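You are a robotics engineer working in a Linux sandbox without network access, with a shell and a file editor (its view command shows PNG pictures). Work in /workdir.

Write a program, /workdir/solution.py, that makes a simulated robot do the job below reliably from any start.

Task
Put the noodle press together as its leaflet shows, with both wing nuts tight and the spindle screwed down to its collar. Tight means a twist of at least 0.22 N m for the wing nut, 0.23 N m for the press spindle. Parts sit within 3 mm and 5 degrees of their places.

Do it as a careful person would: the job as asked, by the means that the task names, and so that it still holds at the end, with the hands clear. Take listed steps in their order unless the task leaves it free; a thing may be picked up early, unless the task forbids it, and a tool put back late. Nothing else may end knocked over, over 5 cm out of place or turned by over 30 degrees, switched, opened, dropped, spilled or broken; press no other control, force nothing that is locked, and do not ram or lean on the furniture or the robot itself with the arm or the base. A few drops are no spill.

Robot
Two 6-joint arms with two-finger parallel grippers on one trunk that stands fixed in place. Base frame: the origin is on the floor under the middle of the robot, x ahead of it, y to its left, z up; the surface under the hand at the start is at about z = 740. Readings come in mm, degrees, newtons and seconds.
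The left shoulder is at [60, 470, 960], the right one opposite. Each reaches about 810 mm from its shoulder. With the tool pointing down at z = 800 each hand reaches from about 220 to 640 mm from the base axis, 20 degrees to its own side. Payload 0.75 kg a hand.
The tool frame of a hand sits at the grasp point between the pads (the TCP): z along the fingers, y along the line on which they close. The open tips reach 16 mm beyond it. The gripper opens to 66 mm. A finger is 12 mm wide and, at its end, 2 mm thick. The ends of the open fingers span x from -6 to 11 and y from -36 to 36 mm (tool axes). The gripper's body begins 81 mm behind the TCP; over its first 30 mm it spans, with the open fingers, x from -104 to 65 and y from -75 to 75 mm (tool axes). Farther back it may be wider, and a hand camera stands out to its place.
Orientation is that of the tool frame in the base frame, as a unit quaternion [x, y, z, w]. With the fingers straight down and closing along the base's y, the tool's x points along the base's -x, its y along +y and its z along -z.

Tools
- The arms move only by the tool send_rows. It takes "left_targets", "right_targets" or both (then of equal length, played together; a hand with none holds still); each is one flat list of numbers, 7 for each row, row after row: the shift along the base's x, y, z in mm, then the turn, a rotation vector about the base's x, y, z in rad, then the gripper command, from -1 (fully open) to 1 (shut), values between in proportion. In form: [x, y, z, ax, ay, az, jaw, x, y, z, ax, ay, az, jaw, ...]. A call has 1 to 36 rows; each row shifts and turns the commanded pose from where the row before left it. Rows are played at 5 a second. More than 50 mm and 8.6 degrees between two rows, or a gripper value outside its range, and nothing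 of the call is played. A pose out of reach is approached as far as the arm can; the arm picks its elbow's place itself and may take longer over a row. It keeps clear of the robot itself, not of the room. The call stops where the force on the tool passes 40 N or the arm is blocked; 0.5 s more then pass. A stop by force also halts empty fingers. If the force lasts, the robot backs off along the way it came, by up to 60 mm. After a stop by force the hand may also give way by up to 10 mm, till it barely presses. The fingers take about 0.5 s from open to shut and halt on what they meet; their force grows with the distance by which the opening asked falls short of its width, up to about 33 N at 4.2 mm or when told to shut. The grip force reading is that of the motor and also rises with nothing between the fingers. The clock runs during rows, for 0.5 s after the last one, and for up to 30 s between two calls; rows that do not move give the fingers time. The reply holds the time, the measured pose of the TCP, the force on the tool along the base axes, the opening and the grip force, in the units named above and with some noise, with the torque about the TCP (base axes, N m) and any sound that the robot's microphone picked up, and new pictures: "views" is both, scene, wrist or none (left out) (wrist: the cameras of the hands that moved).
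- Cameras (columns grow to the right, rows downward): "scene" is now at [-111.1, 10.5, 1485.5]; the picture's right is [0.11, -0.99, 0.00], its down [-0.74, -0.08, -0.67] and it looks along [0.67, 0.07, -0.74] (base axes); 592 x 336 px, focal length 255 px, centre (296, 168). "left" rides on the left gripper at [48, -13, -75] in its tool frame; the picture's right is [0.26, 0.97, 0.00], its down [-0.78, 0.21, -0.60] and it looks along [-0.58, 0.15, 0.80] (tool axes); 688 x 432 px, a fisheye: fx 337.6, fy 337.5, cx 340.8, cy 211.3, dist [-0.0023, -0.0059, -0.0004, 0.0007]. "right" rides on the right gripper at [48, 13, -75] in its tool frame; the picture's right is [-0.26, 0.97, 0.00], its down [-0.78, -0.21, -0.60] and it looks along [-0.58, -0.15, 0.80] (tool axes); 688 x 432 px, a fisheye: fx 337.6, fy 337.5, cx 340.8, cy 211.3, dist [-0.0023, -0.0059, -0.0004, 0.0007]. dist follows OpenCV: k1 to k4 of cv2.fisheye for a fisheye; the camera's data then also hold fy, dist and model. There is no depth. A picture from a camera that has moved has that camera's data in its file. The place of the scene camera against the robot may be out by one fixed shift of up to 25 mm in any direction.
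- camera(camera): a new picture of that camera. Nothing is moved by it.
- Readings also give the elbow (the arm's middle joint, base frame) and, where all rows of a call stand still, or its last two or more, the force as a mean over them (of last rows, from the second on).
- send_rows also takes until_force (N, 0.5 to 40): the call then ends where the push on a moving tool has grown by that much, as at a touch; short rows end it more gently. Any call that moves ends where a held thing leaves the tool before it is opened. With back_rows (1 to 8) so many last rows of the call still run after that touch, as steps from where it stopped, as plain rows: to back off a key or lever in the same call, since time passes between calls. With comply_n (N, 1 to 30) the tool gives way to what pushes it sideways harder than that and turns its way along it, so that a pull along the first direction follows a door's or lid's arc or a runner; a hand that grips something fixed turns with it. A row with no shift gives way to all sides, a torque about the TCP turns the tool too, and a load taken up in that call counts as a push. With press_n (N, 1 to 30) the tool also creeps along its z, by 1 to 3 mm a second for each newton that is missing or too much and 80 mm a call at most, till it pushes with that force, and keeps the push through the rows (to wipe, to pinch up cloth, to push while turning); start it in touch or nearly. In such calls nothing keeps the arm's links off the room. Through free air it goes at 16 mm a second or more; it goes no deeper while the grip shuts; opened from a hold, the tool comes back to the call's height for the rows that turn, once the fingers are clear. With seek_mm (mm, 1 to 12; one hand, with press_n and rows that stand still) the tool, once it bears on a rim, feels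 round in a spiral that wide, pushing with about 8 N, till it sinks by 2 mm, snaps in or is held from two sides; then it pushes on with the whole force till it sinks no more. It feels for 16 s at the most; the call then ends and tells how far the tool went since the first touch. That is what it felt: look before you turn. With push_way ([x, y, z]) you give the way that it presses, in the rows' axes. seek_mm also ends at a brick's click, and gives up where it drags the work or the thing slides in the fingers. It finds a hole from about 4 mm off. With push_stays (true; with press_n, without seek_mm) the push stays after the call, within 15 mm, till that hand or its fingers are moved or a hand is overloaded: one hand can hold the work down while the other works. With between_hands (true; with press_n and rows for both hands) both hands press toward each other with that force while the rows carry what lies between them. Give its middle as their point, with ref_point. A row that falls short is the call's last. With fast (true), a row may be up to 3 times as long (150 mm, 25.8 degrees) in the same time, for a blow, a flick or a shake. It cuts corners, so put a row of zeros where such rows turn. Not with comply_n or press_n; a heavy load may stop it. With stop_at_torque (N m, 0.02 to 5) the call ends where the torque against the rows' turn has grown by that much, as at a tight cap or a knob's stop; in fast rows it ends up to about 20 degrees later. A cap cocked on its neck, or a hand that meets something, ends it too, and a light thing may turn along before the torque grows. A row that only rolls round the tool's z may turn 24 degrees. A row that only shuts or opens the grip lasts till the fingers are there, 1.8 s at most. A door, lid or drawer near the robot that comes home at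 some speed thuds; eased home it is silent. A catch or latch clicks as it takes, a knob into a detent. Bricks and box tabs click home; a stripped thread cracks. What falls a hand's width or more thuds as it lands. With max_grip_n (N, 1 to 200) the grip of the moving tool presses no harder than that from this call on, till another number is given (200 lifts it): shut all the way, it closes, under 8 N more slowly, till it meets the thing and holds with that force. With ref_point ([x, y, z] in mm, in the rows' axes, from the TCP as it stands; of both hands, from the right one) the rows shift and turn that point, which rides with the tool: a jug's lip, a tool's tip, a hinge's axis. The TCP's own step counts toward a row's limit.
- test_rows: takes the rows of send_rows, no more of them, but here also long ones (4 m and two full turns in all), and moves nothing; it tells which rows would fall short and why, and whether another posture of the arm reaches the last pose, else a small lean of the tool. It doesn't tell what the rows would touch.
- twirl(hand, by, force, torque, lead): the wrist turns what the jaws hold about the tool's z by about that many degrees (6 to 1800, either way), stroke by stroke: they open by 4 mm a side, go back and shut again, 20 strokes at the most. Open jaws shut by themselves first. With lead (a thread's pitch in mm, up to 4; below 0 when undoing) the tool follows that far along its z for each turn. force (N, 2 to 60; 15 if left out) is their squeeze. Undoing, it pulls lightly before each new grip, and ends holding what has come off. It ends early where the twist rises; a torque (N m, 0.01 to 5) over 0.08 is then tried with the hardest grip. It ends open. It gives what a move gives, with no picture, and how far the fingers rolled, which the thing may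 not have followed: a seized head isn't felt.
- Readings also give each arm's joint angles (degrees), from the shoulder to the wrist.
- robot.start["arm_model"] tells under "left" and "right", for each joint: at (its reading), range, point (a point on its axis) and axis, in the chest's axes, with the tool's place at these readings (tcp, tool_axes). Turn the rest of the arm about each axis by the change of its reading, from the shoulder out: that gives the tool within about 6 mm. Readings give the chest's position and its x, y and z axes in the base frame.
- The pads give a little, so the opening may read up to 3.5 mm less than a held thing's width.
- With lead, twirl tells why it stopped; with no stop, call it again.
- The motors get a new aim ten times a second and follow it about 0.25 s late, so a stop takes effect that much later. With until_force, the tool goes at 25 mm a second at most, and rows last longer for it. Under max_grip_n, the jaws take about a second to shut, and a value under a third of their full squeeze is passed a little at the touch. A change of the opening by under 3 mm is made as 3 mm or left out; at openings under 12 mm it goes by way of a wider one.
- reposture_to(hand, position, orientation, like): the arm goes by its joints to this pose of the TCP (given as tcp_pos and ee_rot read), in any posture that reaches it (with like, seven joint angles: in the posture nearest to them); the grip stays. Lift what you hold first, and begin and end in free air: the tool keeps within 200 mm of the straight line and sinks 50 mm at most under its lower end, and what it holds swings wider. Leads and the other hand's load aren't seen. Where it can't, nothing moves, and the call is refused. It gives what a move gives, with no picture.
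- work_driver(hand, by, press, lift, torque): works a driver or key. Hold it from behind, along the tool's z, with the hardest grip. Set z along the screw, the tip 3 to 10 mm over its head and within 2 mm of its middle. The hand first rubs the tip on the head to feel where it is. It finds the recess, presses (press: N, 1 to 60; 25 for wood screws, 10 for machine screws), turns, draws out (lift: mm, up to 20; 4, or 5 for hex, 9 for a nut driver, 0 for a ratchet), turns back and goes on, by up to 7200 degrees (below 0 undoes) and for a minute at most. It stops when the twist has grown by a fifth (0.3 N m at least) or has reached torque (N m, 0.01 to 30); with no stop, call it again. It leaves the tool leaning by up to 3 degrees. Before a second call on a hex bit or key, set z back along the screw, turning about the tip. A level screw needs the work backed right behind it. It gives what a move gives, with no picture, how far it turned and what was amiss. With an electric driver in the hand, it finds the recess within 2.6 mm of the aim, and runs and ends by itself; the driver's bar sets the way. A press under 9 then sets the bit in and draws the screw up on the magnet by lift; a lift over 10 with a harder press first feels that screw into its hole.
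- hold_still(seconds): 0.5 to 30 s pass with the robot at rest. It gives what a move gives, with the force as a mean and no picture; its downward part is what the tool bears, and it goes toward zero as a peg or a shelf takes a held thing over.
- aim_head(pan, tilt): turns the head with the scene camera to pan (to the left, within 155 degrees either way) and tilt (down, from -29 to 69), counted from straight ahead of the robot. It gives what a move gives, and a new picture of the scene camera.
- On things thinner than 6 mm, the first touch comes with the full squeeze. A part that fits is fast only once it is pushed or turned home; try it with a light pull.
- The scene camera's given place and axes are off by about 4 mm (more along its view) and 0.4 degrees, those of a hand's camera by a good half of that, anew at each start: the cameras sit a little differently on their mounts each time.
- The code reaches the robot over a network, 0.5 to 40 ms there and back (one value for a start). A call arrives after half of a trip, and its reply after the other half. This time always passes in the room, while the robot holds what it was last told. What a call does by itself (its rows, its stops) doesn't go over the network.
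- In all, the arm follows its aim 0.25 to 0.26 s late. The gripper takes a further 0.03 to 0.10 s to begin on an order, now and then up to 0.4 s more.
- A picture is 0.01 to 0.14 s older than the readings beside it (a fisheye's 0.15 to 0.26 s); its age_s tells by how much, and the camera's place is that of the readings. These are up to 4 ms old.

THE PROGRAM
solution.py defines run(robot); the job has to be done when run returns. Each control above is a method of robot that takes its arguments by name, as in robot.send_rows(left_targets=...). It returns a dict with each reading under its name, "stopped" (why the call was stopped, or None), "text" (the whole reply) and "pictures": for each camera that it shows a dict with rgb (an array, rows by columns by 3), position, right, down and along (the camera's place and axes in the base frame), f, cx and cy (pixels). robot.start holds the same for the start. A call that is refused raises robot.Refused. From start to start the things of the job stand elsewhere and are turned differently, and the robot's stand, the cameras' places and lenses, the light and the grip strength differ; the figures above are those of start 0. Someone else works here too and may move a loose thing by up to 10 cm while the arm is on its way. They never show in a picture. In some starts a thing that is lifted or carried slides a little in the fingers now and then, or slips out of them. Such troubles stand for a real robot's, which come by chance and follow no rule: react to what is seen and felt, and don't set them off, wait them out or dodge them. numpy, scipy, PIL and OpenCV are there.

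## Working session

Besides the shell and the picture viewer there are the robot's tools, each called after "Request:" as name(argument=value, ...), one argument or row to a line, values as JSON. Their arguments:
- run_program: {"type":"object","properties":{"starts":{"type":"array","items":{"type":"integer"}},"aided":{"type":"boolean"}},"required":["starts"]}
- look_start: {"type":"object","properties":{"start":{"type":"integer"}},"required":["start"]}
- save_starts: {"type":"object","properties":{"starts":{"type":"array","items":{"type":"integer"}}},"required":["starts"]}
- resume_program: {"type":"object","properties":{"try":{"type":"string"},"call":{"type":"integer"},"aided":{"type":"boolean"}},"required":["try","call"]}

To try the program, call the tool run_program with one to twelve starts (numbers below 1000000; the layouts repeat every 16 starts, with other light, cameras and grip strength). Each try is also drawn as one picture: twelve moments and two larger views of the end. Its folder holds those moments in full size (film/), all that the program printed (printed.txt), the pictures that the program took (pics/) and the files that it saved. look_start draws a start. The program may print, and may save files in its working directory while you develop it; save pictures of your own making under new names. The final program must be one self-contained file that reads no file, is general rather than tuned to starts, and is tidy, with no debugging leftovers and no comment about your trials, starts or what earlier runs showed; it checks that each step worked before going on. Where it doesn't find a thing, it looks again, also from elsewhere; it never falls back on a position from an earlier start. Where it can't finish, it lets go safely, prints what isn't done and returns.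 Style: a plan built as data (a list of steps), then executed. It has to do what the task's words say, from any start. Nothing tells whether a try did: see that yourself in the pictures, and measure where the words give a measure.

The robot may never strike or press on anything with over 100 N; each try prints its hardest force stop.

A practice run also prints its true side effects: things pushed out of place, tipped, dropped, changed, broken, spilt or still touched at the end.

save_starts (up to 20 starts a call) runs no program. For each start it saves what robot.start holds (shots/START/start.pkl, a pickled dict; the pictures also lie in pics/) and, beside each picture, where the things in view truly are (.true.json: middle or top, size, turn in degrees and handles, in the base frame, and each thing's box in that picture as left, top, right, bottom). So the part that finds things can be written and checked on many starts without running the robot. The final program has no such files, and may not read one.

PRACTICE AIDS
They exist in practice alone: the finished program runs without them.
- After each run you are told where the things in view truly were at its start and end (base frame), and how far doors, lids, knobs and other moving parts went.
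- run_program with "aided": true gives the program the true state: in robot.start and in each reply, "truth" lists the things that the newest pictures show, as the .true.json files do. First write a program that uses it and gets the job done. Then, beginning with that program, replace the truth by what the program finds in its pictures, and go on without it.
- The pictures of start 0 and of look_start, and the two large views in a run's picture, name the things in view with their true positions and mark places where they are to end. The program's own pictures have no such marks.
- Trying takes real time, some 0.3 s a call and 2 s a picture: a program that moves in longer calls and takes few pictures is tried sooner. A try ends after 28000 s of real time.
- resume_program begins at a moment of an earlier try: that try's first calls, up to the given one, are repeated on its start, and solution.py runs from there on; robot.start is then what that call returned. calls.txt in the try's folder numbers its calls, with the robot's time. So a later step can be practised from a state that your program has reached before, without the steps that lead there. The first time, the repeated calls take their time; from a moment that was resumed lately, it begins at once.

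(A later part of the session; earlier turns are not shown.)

```bash
cd /workdir && cat src/g_room.py src/h_rig.py
```

```text
# ---------------------------------------------------------------- collisions
ROOMY = 15.0  # clearances are only told up to this


class Cloud:
    """Points on a moving thing, each with the margin that it should keep, sorted into small groups."""

    def __init__(self, points, margins):
        groups = [np.c_[points, np.broadcast_to(margins, len(points))]]
        while len(groups[0]) > 24:
            groups = [half for g in groups for half in np.array_split(g[np.argsort(g[:, np.ptp(g[:, :3], axis=0).argmax()])], 2)]
        self.groups = np.array([np.resize(g, (len(groups[0]), 4)) for g in groups])
        self.centres = self.groups[..., :3].mean(1)
        self.radii = (np.linalg.norm(self.groups[..., :3] - self.centres[:, None], axis=2) + self.groups[..., 3]).max(1)
        self.centre = self.centres.mean(0)
        self.radius = (np.linalg.norm(self.centres - self.centre, axis=1) + self.radii).max()

    def clearance(self, poses, bodies):
        """For each of many poses, the least room left between the points and the (shape, pose) bodies."""
        least = np.full(len(poses), ROOMY)
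        middles = poses[:, :3, :3] @ self.centre + poses[:, :3, 3]
        for shape, T in bodies:
            near = np.flatnonzero((shape.distance(apply(inv(T), middles)) < self.radius + ROOMY) & (least > -ROOMY))
            if not len(near):
                continue
            local = inv(T) @ poses[near]
            turn, shift = np.swapaxes(local[:, :3, :3], 1, 2), local[:, None, :3, 3]
            bound = shape.distance((self.centres @ turn + shift).reshape(-1, 3)).reshape(len(near), -1) - self.radii
            m, k = np.nonzero(bound < least[near, None])
            if len(m):
                points = self.groups[k, :, :3] @ turn[m] + shift[m]
                gaps = shape.distance(points.reshape(-1, 3)).reshape(len(m), -1) - self.groups[k, :, 3]
                np.minimum.at(least, near[m], gaps.min(1))
        return least


def finger_cloud(shape):
    fine, coarse = shape.surface(3.0), shape.surface(6.0)
    points = np.vstack([fine[fine[:, 2] > -12], coarse[coarse[:, 2] <= -12]])
    return Cloud(points, 1.0 + 0.05 * (16 - points[:, 2]))


FINGER_CLOUDS = {side: finger_cloud(shape) for side, shape in FINGERS.items()}
PALM_CLOUD = Cloud(PALM.surface(6.0), 2.0)
FOREARM_CLOUD = Cloud(np.linspace(0, FOREARM, 16)[:, None] * Z, 45.0)
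PART_CLOUDS = {kind: Cloud(shape.surface(7.0), 2.0) for kind, shape in KIT.items() if kind not in ("board", "base", "stand")}


def hand_bodies(tool, opening):
    return [(PALM, tool)] + [(FINGERS[side], tool @ pose(side * opening / 2 * Y)) for side in (1, -1)]


def hand_clearance(forearms, tools, opening, bodies):
    """The room that the fingers have, and the room that the rest of the arm has."""
    apart = np.zeros_like(tools)
    apart[:, :3, 3] = tools[:, :3, 1] * np.reshape(opening, (-1, 1)) / 2
    gaps = [FINGER_CLOUDS[side].clearance(tools + side * apart, bodies) for side in (1, -1)]
    return np.array([np.minimum(*gaps), np.minimum(PALM_CLOUD.clearance(tools, bodies), FOREARM_CLOUD.clearance(forearms, bodies))])


def strain(q):
    """How awkward postures are: 0 at ease, infinite where they mustn't be used."""
    degrees = np.degrees(q)
    block_inward = np.maximum(np.cos(q[..., 5]) * -1, 0)
    room = np.stack([(degrees[..., 2] - 29) / 20, (degrees[..., 4] - 14) / 20, (120 - 22 * block_inward - degrees[..., 4]) / 12,
                     (np.degrees(np.minimum(q - JOINT_LOW, JOINT_HIGH - q)) / [20, 6, 20, 20, 20, 20]).min(-1) - 0.15], -1)
    return np.where(room.min(-1) < 0, np.inf, np.sum(np.maximum(1 - room, 0) ** 2, -1))


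LEVERS = np.array([500, 500, 400, 150, 200, 80.0])  # about how many mm a joint moves the hand for each radian


def stretch(a, b, step=10.0):
    """Postures on the straight way from a to b in joint space."""
    return np.linspace(a, b, 2 + int(np.linalg.norm((b - a) * LEVERS) / step))


def find_way(start, goal, free):
    """Postures to pass on the way from start to goal, or None. free(postures) tells which are allowed."""
    if free(stretch(start, goal)).all():
        return [start, goal]
    random = np.random.default_rng(0)
    trees = [[(start, None)], [(goal, None)]]

    def grow(tree, target):
        k = np.argmin(np.linalg.norm((np.array([node[0] for node in tree]) - target) * LEVERS, axis=1))
        way = stretch(tree[k][0], target)
        ok = free(way)
        last = len(way) - 1 if ok.all() else np.argmin(ok) - 2
        if last > 0:
            tree.append((way[last], k))
        return tree[-1][0] if last > 0 else None, ok.all()

    def branch(tree):
        way, k = [], len(tree) - 1
        while k is not None:
            way.append(tree[k][0])
            k = tree[k][1]
        return way

    for turn in range(400):
        raised = np.radians([0, -12, 0, 0, 0, 0])
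        target = start + random.random() * (goal - start) + raised + random.normal(size=6) * (60 + turn) / LEVERS
        reached, _ = grow(trees[turn % 2], target)
        if reached is not None and grow(trees[1 - turn % 2], reached)[1]:
            way = branch(trees[0])[::-1] + branch(trees[1])[1:]
            short = [way[0]]
            while len(way) > 1:
                k = next(k for k in range(len(way) - 1, 0, -1) if k == 1 or free(stretch(way[0], way[k])).all())
                way = way[k:]
                short.append(way[0])
            return short
    return None


# -------------------------------------------------------- the robot, as a rig
FULL_OPENING = 66.0
STRAIGHT_DOWN = rot(Y, 180)


class Setback(Exception):
    """Something didn't go as planned; the step may be tried again."""


class Blocked(Setback):
    """There is no free way."""


class Lost(Setback):
    """A part isn't where it was believed to be."""


class Arm:
    """An arm's readings, and what it was last told.

    aim is where the joints would be if nothing held the hand back. They sag under the arm's weight, and friction
    leaves each of them short by its play; side (-1 to 1) is where in the play it stands. bias is what else is amiss.
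    """
    PLAY = np.radians([0.29, 0.07, 0.37, 0.13, 0.06, 0.37])
    SWING = np.radians([0.7, 1.0, 0.8, 1.0, 0.8, 0.8])  # a turn that surely frees a joint
    STIFFNESS = np.array([43, 265, 227, 10, 37, 10.4])  # N m for each radian
    WEIGHT = np.array([0, 13.1, 7.3, 0, 0, 0])  # N at the wrist that the motors leave to each joint's stiffness

    def __init__(self, hand, reply):
        self.hand = hand
        self.q = self.aim = read_joints(hand, reply)
        self.side, self.bias = np.zeros(6), np.zeros(6)
        self.opening, self.width = FULL_OPENING, reply[hand + "_gripper_width"]
        self.held, self.held_width = None, 0.0
        self.lens = View(reply["pictures"][hand])
        self.lens.pose = inv(forward(hand, self.q)) @ self.lens.pose
        self.mounts = [self.lens.pose]  # readings of the camera's pose in the tool frame
        self.asked = self.command()
        if np.linalg.norm(rotvec(self.asked[:3, :3] @ STRAIGHT_DOWN)) < 0.02:  # the rest of the lean is sag, too
            self.asked[:3, :3] = STRAIGHT_DOWN

    def sees(self, points):
        """Which points (in the tool frame) the camera has in view, past the open fingers."""
        flat, eye = points.reshape(-1, 3), self.lens.pose[:3, 3]
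        free = np.isinf(self.lens.cast([(*body, 2.0) for body in hand_bodies(np.eye(4), FULL_OPENING)[1:]], unit(flat - eye))[0])
        return (free & self.lens.inside(self.lens.project(flat), 15)).reshape(points.shape[:-1])

    def give(self):
        """How far the joints sag at their aim, and how much play they have there."""
        tools = forward(self.hand, self.aim + 1e-4 * np.eye(7, 6))
        tip, wrist = (10 * (z[:6] - z[6]) for z in (tools[:, 2, 3], tools[:, 2, 3] - TOOL * tools[:, 2, 2]))
        torque = self.WEIGHT * wrist + 0.8 * (tip - wrist) + 0.5 * bool(self.held) * tip
        return torque / self.STIFFNESS, self.PLAY + np.radians([0, 1.33, 0, 0, 0, 0]) * np.abs(wrist)

    def command(self):
        """The pose to ask for, so that the joints come to rest at their aim."""
        sag, play = self.give()
        return forward(self.hand, self.aim + self.bias + sag + play * self.side)

    def rows(self, path):
        """Rows that take the joints along a path of postures."""
        rows = []
        for q in path:
            moves = np.abs(q - self.aim) * LEVERS > 0.12
            self.side, self.aim = np.where(moves, np.sign(q - self.aim), self.side), np.where(moves, q, self.aim)
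            step = difference(self.command(), self.asked)
            only_rolls = np.linalg.norm(step[:3]) < 0.1 and np.linalg.norm(np.cross(step[3:], self.asked[:3, 2])) < 3e-4
            parts = 1 + int(max(np.linalg.norm(step[:3]) / 49.5, np.degrees(np.linalg.norm(step[3:])) / (23.5 if only_rolls else 8.55)))
            step = np.r_[np.round(step[:3] / parts, 1), np.round(step[3:] / parts, 4)]  # no finer than the robot counts
            self.asked = pose(self.asked[:3, 3] + parts * step[:3], Rotation.from_rotvec(parts * step[3:]).as_matrix() @ self.asked[:3, :3])
            rows += [[*step, 1 - 2 * self.opening / FULL_OPENING]] * parts
        return rows

    def stopped(self):
        """After a stop, rows count from the pose that keeps the tool where it is."""
        self.relax()
        self.asked = forward(self.hand, self.q + 0.76 * self.give()[0])

    def learn(self):
        """Puts what the joints fell short by, in free air, down to bias."""
        self.bias, self.aim = self.bias + self.aim - self.q, self.q

    def relax(self):
        """From the next row on, the arm stays where it is and pushes nowhere."""
        self.aim, self.side = self.q, np.zeros(6)


def eased(length, step):
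    """Shares of a way that start and end slowly and are at most one step apart."""
    n = int(np.ceil(length / step)) + 2 * (length > 0.5 * step) + (length == 0)
    speeds = np.minimum(np.minimum(np.arange(1, n + 1), np.arange(n, 0, -1) ** 1.5), 3)
    return np.cumsum(speeds) / speeds.sum()


def between(A, B, shares):
    """Poses on the straight way from A to B."""
    d = difference(B, A)
    return np.array([pose(A[:3, 3] + s * d[:3], Rotation.from_rotvec(s * d[3:]).as_matrix() @ A[:3, :3]) for s in shares])


class Rig:
    """Moves the arms, takes pictures, and keeps what is believed about the robot and the things around it."""

    def __init__(self, robot):
        self.robot, self.reply = robot, robot.start
        self.arms = {hand: Arm(hand, robot.start) for hand in HANDS}
        self.belief = Belief()
        self.keep_out = []  # (shape, pose) of spaces that the arms stay out of
        self.last_seen = {}  # for each part that is missing, a point near which it should be
        self.misses = []  # (hand, tool pose) of the grasps that failed

    def call(self, name, **arguments):
        self.reply = getattr(self.robot, name)(**arguments)
        for hand, arm in self.arms.items():
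            q, arm.width = read_joints(hand, self.reply), self.reply[hand + "_gripper_width"]
            if np.abs(q - arm.q).max() > 1e-3:
                self.belief.moved(hand, np.linalg.norm(q - arm.q))
            arm.q = q
        return self.reply

    # Where things are.
    def tool(self, hand, x=None):
        return self.belief.tool(hand, self.arms[hand].q, x)

    def where(self, name, x=None):
        carrier = self.belief.carrier(name)
        frame = np.eye(4) if carrier is None else self.tool(carrier, x) if carrier in HANDS else self.where(carrier, x)
        return frame @ self.belief.local(name, x)

    def grip(self, hand):
        """The held part's pose in the tool frame."""
        return self.belief.local(self.arms[hand].held)

    def bodies(self, but=()):
        return [(shape_of(name), self.where(name)) for name in self.belief.anchors if name not in but]

    def middle(self, name):
        return apply(self.where(name), shape_of(name).centre) if name in self.belief.anchors else self.last_seen[name]

    def inland(self, points):
        """How far points are inside the board's edges."""
        return np.min(KIT["board"].corners.max(0)[:2] - np.abs(apply(inv(self.where("board")), points)[:, :2]), 1)

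    def lose(self, name):
        """Gives up the belief about where a part is."""
        self.last_seen[name] = self.middle(name)
        self.belief.anchors.pop(name, None)
        for arm in self.arms.values():
            if arm.held == name:
                arm.held = None

    def arm_bodies(self, hand, q=None):
        arm = self.arms[hand]
        forearm, tool = self.belief.links(hand, arm.q if q is None else q)
        upper = pose(shoulder(hand), align(Z, forearm[:3, 3] - shoulder(hand)))
        return hand_bodies(tool, arm.width) + [(LINK, forearm), (LINK, upper)]

    def obstacles(self, hand):
        return self.keep_out + self.bodies([self.arms[hand].held]) + self.arm_bodies(other(hand))

    def clearance(self, hand, opening=None, bodies=None):
        """A function that tells the room which an arm, with what it holds, has in each of some postures."""
        arm, bodies = self.arms[hand], bodies or self.obstacles(hand)

        def room(q):
            forearms, tools = self.belief.links(hand, q)
            least = hand_clearance(forearms, tools, opening or (arm.width if arm.held else max(arm.opening, 1)), bodies).min(0)
            if arm.held:
                least = np.minimum(least, PART_CLOUDS[kind_of(arm.held)].clearance(tools @ self.grip(hand), bodies))
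            return least

        return room

    # Moving.
    def send(self, hand, rows, **options):
        """True if the rows were played to their end."""
        arm = self.arms[hand]
        for part in np.array_split(rows, (len(rows) + 35) // 36):
            reply = self.call("send_rows", **{hand + "_targets": part.ravel().tolist()}, **options)
            name, done = arm.held, not (reply["stopped"] or "out of reach" in reply["text"] or "press_n" in options)
            if not done:
                arm.stopped()
            if name and ("left the tool" in (reply["stopped"] or "") or arm.width < 0.4 * arm.held_width):
                arm.stopped()
                self.lose(name)
                raise Lost("the %s has slipped out of the fingers" % name)
            if not done:
                return False
        return True

    def play(self, hand, path, still=1, touching=False, **options):
        """Sends an arm along a path. True if it wasn't stopped. With touching, a lag is put down to contact."""
        arm = self.arms[hand]
        done = self.send(hand, arm.rows([*path] + [path[-1] if len(path) else arm.aim] * still), **options)
        if done and not touching and len(path):
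            arm.learn()
        return done

    def travel(self, hand, goal, speed=40.0):
        """Takes an arm to a posture, round all that is in the way. If it can be, a load stays low and over the board."""
        arm = self.arms[hand]
        ends, room = np.array([arm.aim, goal]), self.clearance(hand)
        room_at_ends, places = room(ends) - 0.5, forward(hand, ends)[:, :3, 3]

        def free(q):
            away = np.linalg.norm((q[:, None] - ends) * LEVERS, axis=2)
            needed = np.minimum((room_at_ends + 0.1 * away).min(1), ROOMY - 1)
            return (room(q) > needed) & (np.isfinite(strain(q)) | (away.min(1) < 60))

        def safe(q):
            points = forward(hand, q)[:, :3, 3]
            low = points[:, 2] < max(*places[:, 2], 1040) + 60
            return free(q) & low & (self.inland(points) > min(*self.inland(places) - 15, 70))

        way = arm.held and find_way(arm.aim, goal, safe) or find_way(arm.aim, goal, free)
        if way is None:
            raise Blocked("no free way for the %s arm" % hand)
        path = []
        for a, b in zip(way, way[1:]):
            tools = forward(hand, np.linspace(a, b, 11))
            steps = np.array([difference(B, A) for A, B in zip(tools, tools[1:])])
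            length = 10 * max(np.linalg.norm(steps[:, :3], axis=1).max(), 380 * np.linalg.norm(steps[:, 3:], axis=1).max())
            path += [a + s * (b - a) for s in eased(length, speed)]
        if not self.play(hand, path):
            raise Setback("the %s arm was stopped on its way" % hand)

    def line(self, hand, goal, speed=15.0):
        """The path that takes the tool straight to a pose."""
        start = self.belief.tool(hand, self.arms[hand].aim)
        d = difference(goal, start)
        length = max(np.linalg.norm(d[:3]), 200 * np.linalg.norm(d[3:]))
        return self.belief.joints(hand, between(start, goal, eased(length, speed)))

    def glide(self, hand, goal, speed=15.0, **options):
        return self.play(hand, self.line(hand, goal, speed), **options)

    def settle(self, hand, goal, within=1.2, tries=5, back=Z):
        """Brings the tool to a pose in free air. Each try comes in the same way, so that friction errs alike."""
        arm, q = self.arms[hand], self.belief.joints(hand, goal)
        away = self.belief.joints(hand, shifted(goal, 12 * back)) - q
        away = np.where(away < 0, -1, 1) * np.maximum(np.abs(away), arm.SWING)
        for _ in range(tries):
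            d = difference(goal, self.tool(hand))
            height = d[:3] @ back
            if np.linalg.norm(d[:3] - height * back) < within and abs(height) < 2 * within and np.linalg.norm(d[3:]) < within / 80:
                return True
            self.play(hand, [(arm.aim + q + away) / 2] + [q + share * away for share in (1, 1, 0.75, 0.5, 0.3, 0.15, 0.05, 0)])
        return False

    def stir(self, hand, down, sideways, rounds=2):
        """Pushes a part that is on its way in down with a light force, and to all sides in turn (N)."""
        arm = self.arms[hand]
        give = jacobian(hand, arm.q)[:3] / 1000 / arm.STIFFNESS
        angles = np.arange(12 * rounds) * np.pi / 6
        forces = [(sideways * np.cos(a), sideways * np.sin(a), -down) for a in angles] + [(0, 0, -down)]
        self.play(hand, arm.q + np.array(forces) @ give, touching=True)

    def anchor(self, hand):
        """In free air: sends the arm to the very pose that the rows are believed to count from. A stop leaves that in doubt."""
        asked = self.arms[hand].asked
        with suppress(self.robot.Refused):
            self.call("reposture_to", hand=hand, position=asked[:3, 3].tolist(), like=list(self.reply[hand + "_joint angles"]),
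                      orientation=Rotation.from_matrix(asked[:3, :3]).as_quat().tolist())

    def fingers(self, hand, opening, pushing=False, force=200):
        """Opens or shuts the fingers. Unless it is to go on pushing, the arm relaxes first."""
        arm = self.arms[hand]
        if not pushing:
            arm.relax()
        rows = arm.rows([arm.aim])
        arm.opening = float(np.clip(opening, 0, FULL_OPENING))
        self.send(hand, rows + arm.rows([arm.aim] * 2), max_grip_n=force)

    # Looking.
    def picture(self, camera, reply=None):
        """A view whose camera(x) gives its camera's pose for a state x of the belief."""
        if reply is None and camera == "scene":
            reply = self.robot.camera(camera=camera)
        elif reply is None:
            self.play(camera, [], views="wrist")
            reply = self.reply
        view, belief = View(reply["pictures"][camera]), self.belief
        view.owner, view.found = camera, {}
        if camera == "scene":
            read = view.pose
            view.camera = lambda x: read @ twist(belief.part(camera, "mount", x))
        else:
            q, mounts = self.arms[camera].q, self.arms[camera].mounts
            mounts.append(inv(forward(camera, q)) @ view.pose)
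            mount = mounts[0] @ twist(np.mean([untwist(inv(mounts[0]) @ T) for T in mounts], 0))
            view.camera = lambda x: belief.tool(camera, q, x) @ mount @ twist(belief.part(camera, "mount", x))
        return self.place(view)

    def place(self, view):
        view.pose = view.camera(self.belief.x)
        view.blockers = [(shape, T, 2.5) for hand in HANDS for shape, T in self.arm_bodies(hand)
                         if hand != view.owner or shape in FINGERS.values()]
        return view

    def gauge(self, view):
        """Corrects the place of a hand's camera by the outline of its own, empty fingers."""
        hand = view.owner

        def measure(spread):
            fit = Fit([view], hand_bodies(self.tool(hand), self.arms[hand].width)[1:], self.tool(hand), spread).search()
            return fit if fit.share > 0.5 else None

        view.blockers = []
        fit = self.belief.observe(lambda x: inv(view.camera(x)) @ self.tool(hand, x), measure)
        self.place(view)
        return fit

    def see(self, view, name):
        """Corrects the belief by what a view shows of a thing. True if it showed."""
        shape = shape_of(name)

        def frame(x):
            return self.where(name, x) @ pose(shape.centre)

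        def measure(spread):
            fit = Fit([view], [(shape, self.where(name))], frame(None), spread, self.bodies([name])).search()
            return fit if fit.support > (25 if name in ("base", "board") else 10) and fit.share > 0.27 and fit.z @ fit.z < 25 else None

        view.found[name] = self.belief.observe(lambda x: inv(view.camera(x)) @ frame(x), measure) is not None
        self.place(view)
        return view.found[name]

    def look(self, camera, *names):
        """Takes a picture, and corrects the belief by the base and by the named things in it."""
        view = self.picture(camera)
        for name in ("base", *names):
            self.see(view, name)
        return view


def other(hand):
    return HANDS[1 - HANDS.index(hand)]
```

```bash
cd /workdir && cat src/j_layout.py src/j_search.py src/k_look.py
```

```text
# ---------------------------------------------------------------- the bench
BOARD_TOP, TABLE_TOP = 752.0, 740.0
SEATS = {  # where each part ends, from the middle of the base's underside
    "cradle": (0, 0, 75), "die": (0, 0, 81), "barrel": (0, 0, 91.5), "piston": (0, 0, 91.5),
    "sleeve left": (0, ROD, 89), "sleeve right": (0, -ROD, 89), "bar": (0, 0, 179),
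    "nut left": (0, ROD, 202), "nut right": (0, -ROD, 202), "spindle": (0, 0, 165.5)}
ON_STAND = {"sleeve left": (0, 58, 10), "sleeve right": (0, 8, 10), "spindle": (0, -50, 10)}
FLOORS = (  # what loose parts may lie on: a thing, the corners of a level patch in its frame, and that patch's height
    ("board", (-240, -500), (185, 540), TABLE_TOP), ("board", (-170, -370), (170, 370), BOARD_TOP),
    ("stand", (-35, -75), (35, 75), BOARD_TOP + 10), ("base", (-60, -105), (60, 105), BOARD_TOP + 18.4))
OVERLOOKS = (  # two sets of points on the board, over which the hands see all of the bench
    ((0, 400, 0), (0, 210, 0), (-90, 20, 0), (-20, -330, 0), (70, -110, 0)),
    ((70, 430, 0), (-110, 330, 0), (90, 110, 0), (-120, -170, 0), (50, -400, 0)))


def seat_of(rig, name):
    return rig.where("base") @ pose(SEATS[name])


def floor_of(rig, near=None, reach=0):
    """A function that gives the height of what a part may lie on at some points, or nan where it isn't looked for."""
    patches = [(inv(rig.where(name)), *patch) for name, *patch in FLOORS if name in rig.belief.anchors]

    def floor(points):
        heights = np.full(len(points), np.nan)
        for frame, low, high, height in patches:
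            local = apply(frame, points)[:, :2]
            heights[np.all((local > low) & (local < high), 1)] = height
        return heights if near is None else np.where(np.linalg.norm((points - near)[:, :2], axis=1) < reach, heights, np.nan)

    return floor


def keep_out_zones(board):
    """The table, the robot's own deck and arm mounts, and what lies beyond the board's far and left edges."""
    leaflet = Shape().hull(np.array([(x, y, z) for y in (-300, 340) for x, z in ((185, -12), (400, -12), (250, 260), (400, 260))]), WHITE)
    heap = Shape().drum(95, -12, 135, RED, (167, 530))
    zones = [(block((-300, -1200, 640), (1200, 1200, TABLE_TOP)), np.eye(4)), (block((-300, -620, 640), (180, 620, 840)), np.eye(4)),
             (leaflet, board), (heap, board)]
    return zones + [(block((-75, -75, -130), (75, 75, 50)), pose(shoulder(hand))) for hand in HANDS]


# ------------------------------------------------------------ finding things
def yawed(turns, step, period=360):
    return [rot(Z, yaw) @ R for R in turns for yaw in np.arange(0, period, step)]


LIES = {  # the ways in which each kind of thing may lie
    "base": yawed([UPRIGHT], 10, 180), "stand": yawed([UPRIGHT], 10),
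    "cradle": yawed([UPRIGHT, rot(Y, 90)], 10, 180), "bar": yawed([UPRIGHT, rot(Y, 90)], 10, 180),
    "die": [UPRIGHT, OVER] + yawed([rot(X, 22)], 45),
    "barrel": [UPRIGHT] + yawed([ON_SIDE], 15, 180), "piston": [UPRIGHT] + yawed([ON_SIDE], 15, 180),
    "sleeve": [UPRIGHT] + yawed([ON_SIDE], 12, 180), "spindle": yawed([rot(Y, 93)], 15) + yawed([UPRIGHT, OVER], 20, 180),
    "nut": yawed([UPRIGHT], 20, 180) + yawed([ON_SIDE @ rot(Z, roll) for roll in (-15, 15)], 20)}


def merit(fit):
    return fit.support - 0.3 * fit.expected


def sightings(view, shape, turns, floor, others, count):
    """The likeliest poses of a shape in a view, with their blur in mm. floor(points) is the height of what it may lie on there."""
    eye, colour = view.pose[:3, 3], shape.colour
    scale = view.focal[0] / (1.2 * (eye[2] - BOARD_TOP))
    blur = min((2, 4, 8), key=lambda b: abs(np.log(20 * b / (shape.radius * scale))))
    tile = min(30 * blur, 72)
    pixels = np.stack(np.meshgrid(*(np.arange(tile / 2, size + tile / 4, tile) for size in view.size)), -1).reshape(-1, 2)
    steps = np.linspace(-tile / 2, tile / 2, 1 + int(tile / 1.4 / blur))
    grid = np.stack(np.meshgrid(steps, steps), -1).reshape(-1, 2)
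    found = []
    for pixel in pixels:
        rays = view.rays(np.vstack([pixel, pixel + grid]))
        if rays[:, 2].max() > -0.25:
            continue
        places = eye + rays * (BOARD_TOP + shape.centre[2] / 2 - eye[2]) / rays[:, 2:]
        heights = floor(places[1:])
        usable = np.isfinite(heights) & view.inside(pixel + grid)
        if colour in (RED, YELLOW):
            usable &= sample(view.patches(colour, 3 * blur), (pixel + grid)[None])[0] > 0.1
        if not usable.any():
            continue
        middle = np.r_[places[1:][usable, :2].mean(0), heights[usable].max()]
        moves = np.c_[places[1:, :2], heights][usable] - middle
        for R in turns:
            T = resting(shape, R, middle)
            edges = Edges(view, [(shape, T)], others, 1.5 * blur)
            if len(edges) > 8:
                shifts = np.tensordot(moves, edges.motion(pose(middle))[..., :3], (1, 2))
                score = (edges.coarse_scores(shifts, blur) - 0.2 * edges.weight.sum()) * blur
                found.append((score.max(), shifted(T, moves[score.argmax()])))
    chosen = []
    for _, T in sorted(found, key=lambda f: -f[0])[:20 * count]:
        near = [np.linalg.norm(apply(T, shape.centre) - apply(C, shape.centre)) < 0.5 * shape.radius for C in chosen]
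        if sum(near) < 2 and len(chosen) < count:
            chosen.append(T)
    return [(T, blur / scale) for T in chosen]


def fit_near(views, shape, T, spread, others, tries=2):
    return Fit(views, [(shape, T)], pose(apply(T, shape.centre)), spread, others).search(tries)


def hunt(views, name, floor, others, count=4, askew=0.1):
    """Fits of a thing that lies somewhere in the views, best first. With askew = 1 it may be propped up on something."""
    shape, fits = shape_of(name), []
    for view in views:
        for T, blur in sightings(view, shape, LIES[kind_of(name)], floor, others, count):
            spread = spread_of((blur + 3 * askew, blur + 3 * askew, 6 * askew), np.array([0, 0, 4]) + askew * min(12, 400 / shape.radius))
            fit = fit_near([view], shape, T, spread, others)
            if fit.share > 0.25 and all(body.distance(apply(inv(P) @ fit.pose, [shape.centre]))[0] > 0 for body, P in others):
                fits.append(fit_near(views, shape, fit.pose, spread, others))
    return sorted(fits, key=merit, reverse=True)


def grounded(shape, T, supports):
    """A fitted pose, levelled if it nearly is, and let down (or up) onto what is just under it."""
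    for axis in T[:3, :3].T:
        if np.hypot(*axis[:2]) * shape.radius < 2.5:
            T = about(apply(T, shape.centre), align(axis, np.sign(axis[2]) * Z)) @ T
            break
    points = apply(T, shape.samples[shape.samples[:, 7] == 0, :3] if shape.solids[0][0] == "drum" else shape.corners)
    for rise in np.arange(-6, 8, 0.25):
        if min(body.distance(apply(inv(P), points + rise * Z)).min() for body, P in supports) > 0:
            return shifted(T, rise * Z) if rise > -6 else T
    return T


def seat_mark(views, T):
    """How plainly the views show the round, bluish steel seat on top of a piston at T. Below 0, that end is seen to be bare."""
    circle, marks = spins(24)[:, :3, 0], []
    centres = np.array([[(x, y, 58)] for x in range(-4, 5) for y in range(-4, 5)])
    for view in views:
        to_eye = view.pose[:3, 3] - apply(T, 58 * Z)
        if unit(to_eye) @ T[:3, 2] > 0.45 and np.linalg.norm(to_eye) < 280 and view.inside(view.project(apply(T, 58 * Z)), 20):
            inner, outer = (sample(view.rgb, view.project(apply(T, centres + radius * circle))) for radius in (6, 9.5))
            step = np.median(np.log((outer + 5) / (inner + 5)), 1)
            mark = np.max(step[:, 0] - step[:, 2] + 0.3 * np.abs(step.mean(1))) - 0.028
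            marks.append(max(mark, 0) if np.median(outer.max(-1)) > 240 else mark)  # glare may hide it
    return max(marks, default=0.0)


# ------------------------------------------------------- looking with a hand
def rest_posture(hand):
    return np.radians([-10 if hand == "left" else 10, -25, 115, 0, 80, 0])


def park(rig, hand):
    if np.linalg.norm((rig.arms[hand].q - rest_posture(hand)) * LEVERS) > 60:
        rig.travel(hand, rest_posture(hand))


def call_nearer_hand(rig, point):
    """The hand that is nearer to a point; the other one gets out of the way."""
    hand = min(HANDS, key=lambda hand: np.linalg.norm(point - shoulder(hand)))
    park(rig, other(hand))
    return hand


def go(rig, hand, tool, onward=(), speed=40.0):
    """Takes a hand to a pose. First the other arm makes way, if it is near that pose or the onward ones."""
    postures = rig.belief.joints(hand, np.array([tool, *onward]))
    if rig.clearance(hand, bodies=rig.arm_bodies(other(hand)))(postures).min() < ROOMY:
        park(rig, other(hand))
    try:
        rig.travel(hand, postures[0], speed)
    except Blocked:
        park(rig, other(hand))
        rig.travel(hand, postures[0], speed)


def vantage(rig, hand, point, elevation, distance, across=None, but=(), reach=15, avoid=()):
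    """A posture in which a hand's camera has a free view of all within reach of a point, and of as much of the base as it can.

    If it can be, the view is across a given direction. The hand keeps clear of the bodies to avoid.
    """
    arm = rig.arms[hand]
    grid = np.meshgrid(np.arange(0, 360, 20), np.minimum(elevation + np.array([-10, 0, 12, 25]), 88),
                       distance * np.array([1, 1.25, 1.6, 2.1]), [18, 36, 54], np.arange(0, 360, 30))
    azimuth, up, far, aim, roll = (g.ravel() for g in grid)
    R = Rotation.from_euler("ZYZ", np.c_[azimuth, -90 - up, roll], degrees=True).as_matrix()
    eyes = point - far[:, None] * R[:, :, 2]
    tools = np.tile(np.eye(4), (len(R), 1, 1))
    tools[:, :3, :3] = R @ turns(1, np.radians(aim))
    tools[:, :3, 3] = eyes - tools[:, :3, :3] @ arm.mounts[0][:3, 3]
    q = rig.belief.joints(hand, tools)
    cost = strain(q) + 2 * np.log(far / distance) + ((up - elevation) / 25) ** 2 + np.linalg.norm((q - arm.q) * LEVERS, axis=1) / 1500
    if across is not None:
        cost += 2.5 * (unit(R[:, :2, 2]) @ unit(across[:2])) ** 2
    order = np.argsort(cost)[:min(2000, np.isfinite(cost).sum())]
    order = order[rig.clearance(hand, FULL_OPENING, rig.obstacles(hand) + list(avoid))(q[order]) > ROOMY - 1]
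    if not len(order):
        raise Setback("there is no place to look from")
    for shape, T in rig.arm_bodies(other(hand)) + rig.keep_out + rig.bodies(["base", "board", *but]):
        for offset in 8 * spins(4)[:, :3, 0]:
            depth = shape.cast(apply(inv(T), point + offset), unit(eyes[order] - point) @ T[:3, :3], 2.0)[0]
            cost[order] += 0.6 * (depth < far[order])
    ring = spins(8)[:, :3, 0]
    around = point + np.vstack([reach * ring, 0.5 * reach * ring[::2], 15 * Z, -15 * Z])
    marks = apply(rig.where("base"), [(x, y, 18) for x in (-60, 60) for y in (-105, 0, 105)] + [(0, y, z) for y in (-ROD, ROD) for z in (70, 200)])
    shown = arm.sees(np.einsum("nkj,nji->nki", np.vstack([around, marks]) - tools[order, None, :3, 3], tools[order, :3, :3]))
    cost[order] -= 0.25 * shown[:, :len(around)].sum(1) + 0.12 * shown[:, len(around):].sum(1)
    return q[order[cost[order].argmin()]]


def look_from(rig, hand, posture, *names):
    rig.arms[hand].opening = FULL_OPENING
    rig.travel(hand, posture)
    return rig.look(hand, *names)


def views_of(rig, name, point, elevation, distance, avoid=()):
    """Views of a place where a part may be, each from across the one before."""
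    hand, across = call_nearer_hand(rig, point), None
    while True:
        view = look_from(rig, hand, vantage(rig, hand, point, elevation, distance, across, [name], shape_of(name).radius, avoid), "board")
        across = point - view.pose[:3, 3]
        yield view


def overlook(rig, points):
    """Views from high over some points, and the scene camera's."""
    views = []
    for point in points:
        hand = call_nearer_hand(rig, point)
        views.append(look_from(rig, hand, vantage(rig, hand, point, 78, 320, reach=140), "board"))
    park(rig, hand)
    return views + [rig.look("scene", "board")]


# -------------------------------------------------------- finding the parts
def look_at_base(rig, hand):
    """Corrects the belief about an arm and the base by each other."""
    point = apply(rig.where("base"), 40 * Z)
    park(rig, other(hand))
    for elevation in (60, 40, 80):
        view = look_from(rig, hand, vantage(rig, hand, point, elevation, 330, reach=120), "board")
        if view.found["base"]:
            return view
    raise Setback("the %s hand doesn't see the base" % hand)


def find_press(rig):
    """Finds the base, which stands in the middle of the board, and calibrates all cameras on it."""
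    rig.keep_out = [(block((180, -600, 640), (1200, 600, BOARD_TOP + 205)), np.eye(4))]
    for hand in HANDS:
        park(rig, hand)
    for pan in (0, 25, -25):
        view = rig.picture("scene", rig.call("aim_head", pan=pan, tilt=48))
        fits = hunt([view], "base", lambda p: np.where(np.all(np.abs(p[:, :2] - (480, 0)) < (270, 450), 1), BOARD_TOP, np.nan), [])
        if fits and fits[0].share > 0.42:
            break
    else:
        raise Setback("the base of the press doesn't show")
    middle = pose((*fits[0].pose[:2, 3], BOARD_TOP), rot(Z, wrap(yaw_of(fits[0].pose[:3, 0]), 180)))
    rig.belief.put("board", None, middle, spread_of((25, 25, 0), (0, 0, 1.5)))
    rig.belief.put("base", "board", np.eye(4), spread_of((1, 1, 0), (0, 0, 0.2)))
    rig.see(view, "base")
    rig.keep_out = keep_out_zones(rig.where("board"))
    for hand in HANDS:
        rig.gauge(look_at_base(rig, hand))
    rig.belief.fix("board")
    rig.keep_out = keep_out_zones(rig.where("board"))


def lay(rig, name, T):
    """A loose thing was seen at T."""
    rig.belief.put(name, None, grounded(shape_of(name), T, rig.keep_out[:1] + rig.bodies([name])), spread_of((1, 1, 0.5), (0.5, 0.5, 1)))


def examine(rig, name, point):
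    """Looks closely at a place, from two sides. True if the part lies there; the belief then has it."""
    shape = shape_of(name)
    near = Shape().drum(130, TABLE_TOP, point[2] + min(shape.radius, 45), BLACK, point[:2]), np.eye(4)  # it may have been moved
    views = list(islice(views_of(rig, name, point, 60, 120 + 1.4 * shape.radius, [near]), 2))
    others, loose = rig.bodies([name, "board"]), spread_of(3, min(8, 250 / shape.radius))
    fits = [fit_near(views, shape, rig.where(name), loose, others)] if name in rig.belief.anchors else []
    if not fits or fits[0].share < 0.55:
        fits += hunt(views, name, floor_of(rig, point, 80), others, askew=1)
    fits = [fit for fit in fits if is_sure(name, fit)]
    if fits:
        lay(rig, name, max(fits, key=merit).pose)
        if name == "piston":
            tell_ends_apart(rig, views)
    return bool(fits)


def tell_ends_apart(rig, views):
    """Finds out which end of the piston has the seat. If it lies, a hand looks at both."""
    flips, axis = (np.eye(4), about(29 * Z, OVER)), rig.where("piston")[:3, 2]
    for side in (1, -1) if abs(axis[2]) < 0.5 else ():
        point = rig.middle("piston") + 42 * side * axis
        hand = call_nearer_hand(rig, point)
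        views.append(look_from(rig, hand, vantage(rig, hand, point, 35, 130, np.cross(axis, Z)), "board"))
        rig.belief.loosen("piston", "pose", spread_of(2, 2))
        rig.see(views[-1], "piston")
    lay(rig, "piston", max((rig.where("piston") @ flip for flip in flips), key=lambda T: seat_mark(views, T)))


def is_sure(name, fit):
    """Whether a fit is the part itself. The more telling its colour, the fewer of its edges have to show."""
    shape = shape_of(name)
    telling = shape.colour not in (GREY, WHITE)
    gaps = [body.distance(apply(inv(T) @ fit.pose, shape.corners)).min() for body, T in fit.others if body.colour == shape.colour]
    if kind_of(name) == "nut" and min(gaps, default=np.inf) < 3 and (fit.support < 100 or min(gaps) < -5):
        return False  # a corner of something else that is yellow
    return fit.support > 20 and fit.share > (0.27 if telling else 0.38) and fit.fill() > max(0.45, 1.65 - 2.5 * fit.share - 0.3 * telling)


def locate(rig, name, views=None):
    """Finds a loose part: where it was, or else at the likeliest places in ever wider looks."""
    if name in rig.belief.anchors:
        if examine(rig, name, rig.middle(name)):
            return
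        rig.lose(name)
    rounds = [apply(rig.where("board"), points) for points in OVERLOOKS]
    if name in rig.last_seen:
        rounds.insert(0, [np.r_[rig.last_seen[name][:2], BOARD_TOP] + side * Y for side in (50, -50)])
    tried = []
    for points in rounds:
        fits = hunt(views or overlook(rig, points), name, floor_of(rig), rig.bodies(["board"]), askew=0.5)
        views, most = None, len(tried) + 2
        for fit in sorted(fits, key=lambda fit: not is_sure(name, fit)):
            point = apply(fit.pose, shape_of(name).centre)
            if len(tried) < most and all(np.linalg.norm(point - earlier) > 30 for earlier in tried):
                tried.append(point)
                if examine(rig, name, point):
                    return
    raise Setback("the %s is nowhere to be seen" % name)


def survey(rig):
    """Finds all parts."""
    views, unsure = overlook(rig, apply(rig.where("board"), OVERLOOKS[0])), []
    for name in ("stand", "bar", "cradle", "die", "barrel", "piston", "nut left", "nut right"):
        rig.belief.anchors.pop(name, None)
        fits = hunt(views, name, floor_of(rig), rig.bodies(["board"]), askew=0.3)
        if fits and is_sure(name, fits[0]):
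            lay(rig, name, fits[0].pose)
        elif name == "stand":
            locate(rig, name, views)
        else:
            unsure.append(name)
        if name == "stand":
            for part, place in ON_STAND.items():
                rig.belief.put(part, None, rig.where(name) @ pose(place, rot(Z, 90)), spread_of((2, 2, 0.5), (0.5, 0.5, 5)))
    for name in unsure:
        locate(rig, name, views)
    nuts = sorted((rig.where(name) for name in ("nut left", "nut right")), key=lambda T: -T[1, 3])
    for name, T in zip(("nut left", "nut right"), nuts):
        rig.belief.put(name, None, T, spread_of(1, 1))
```

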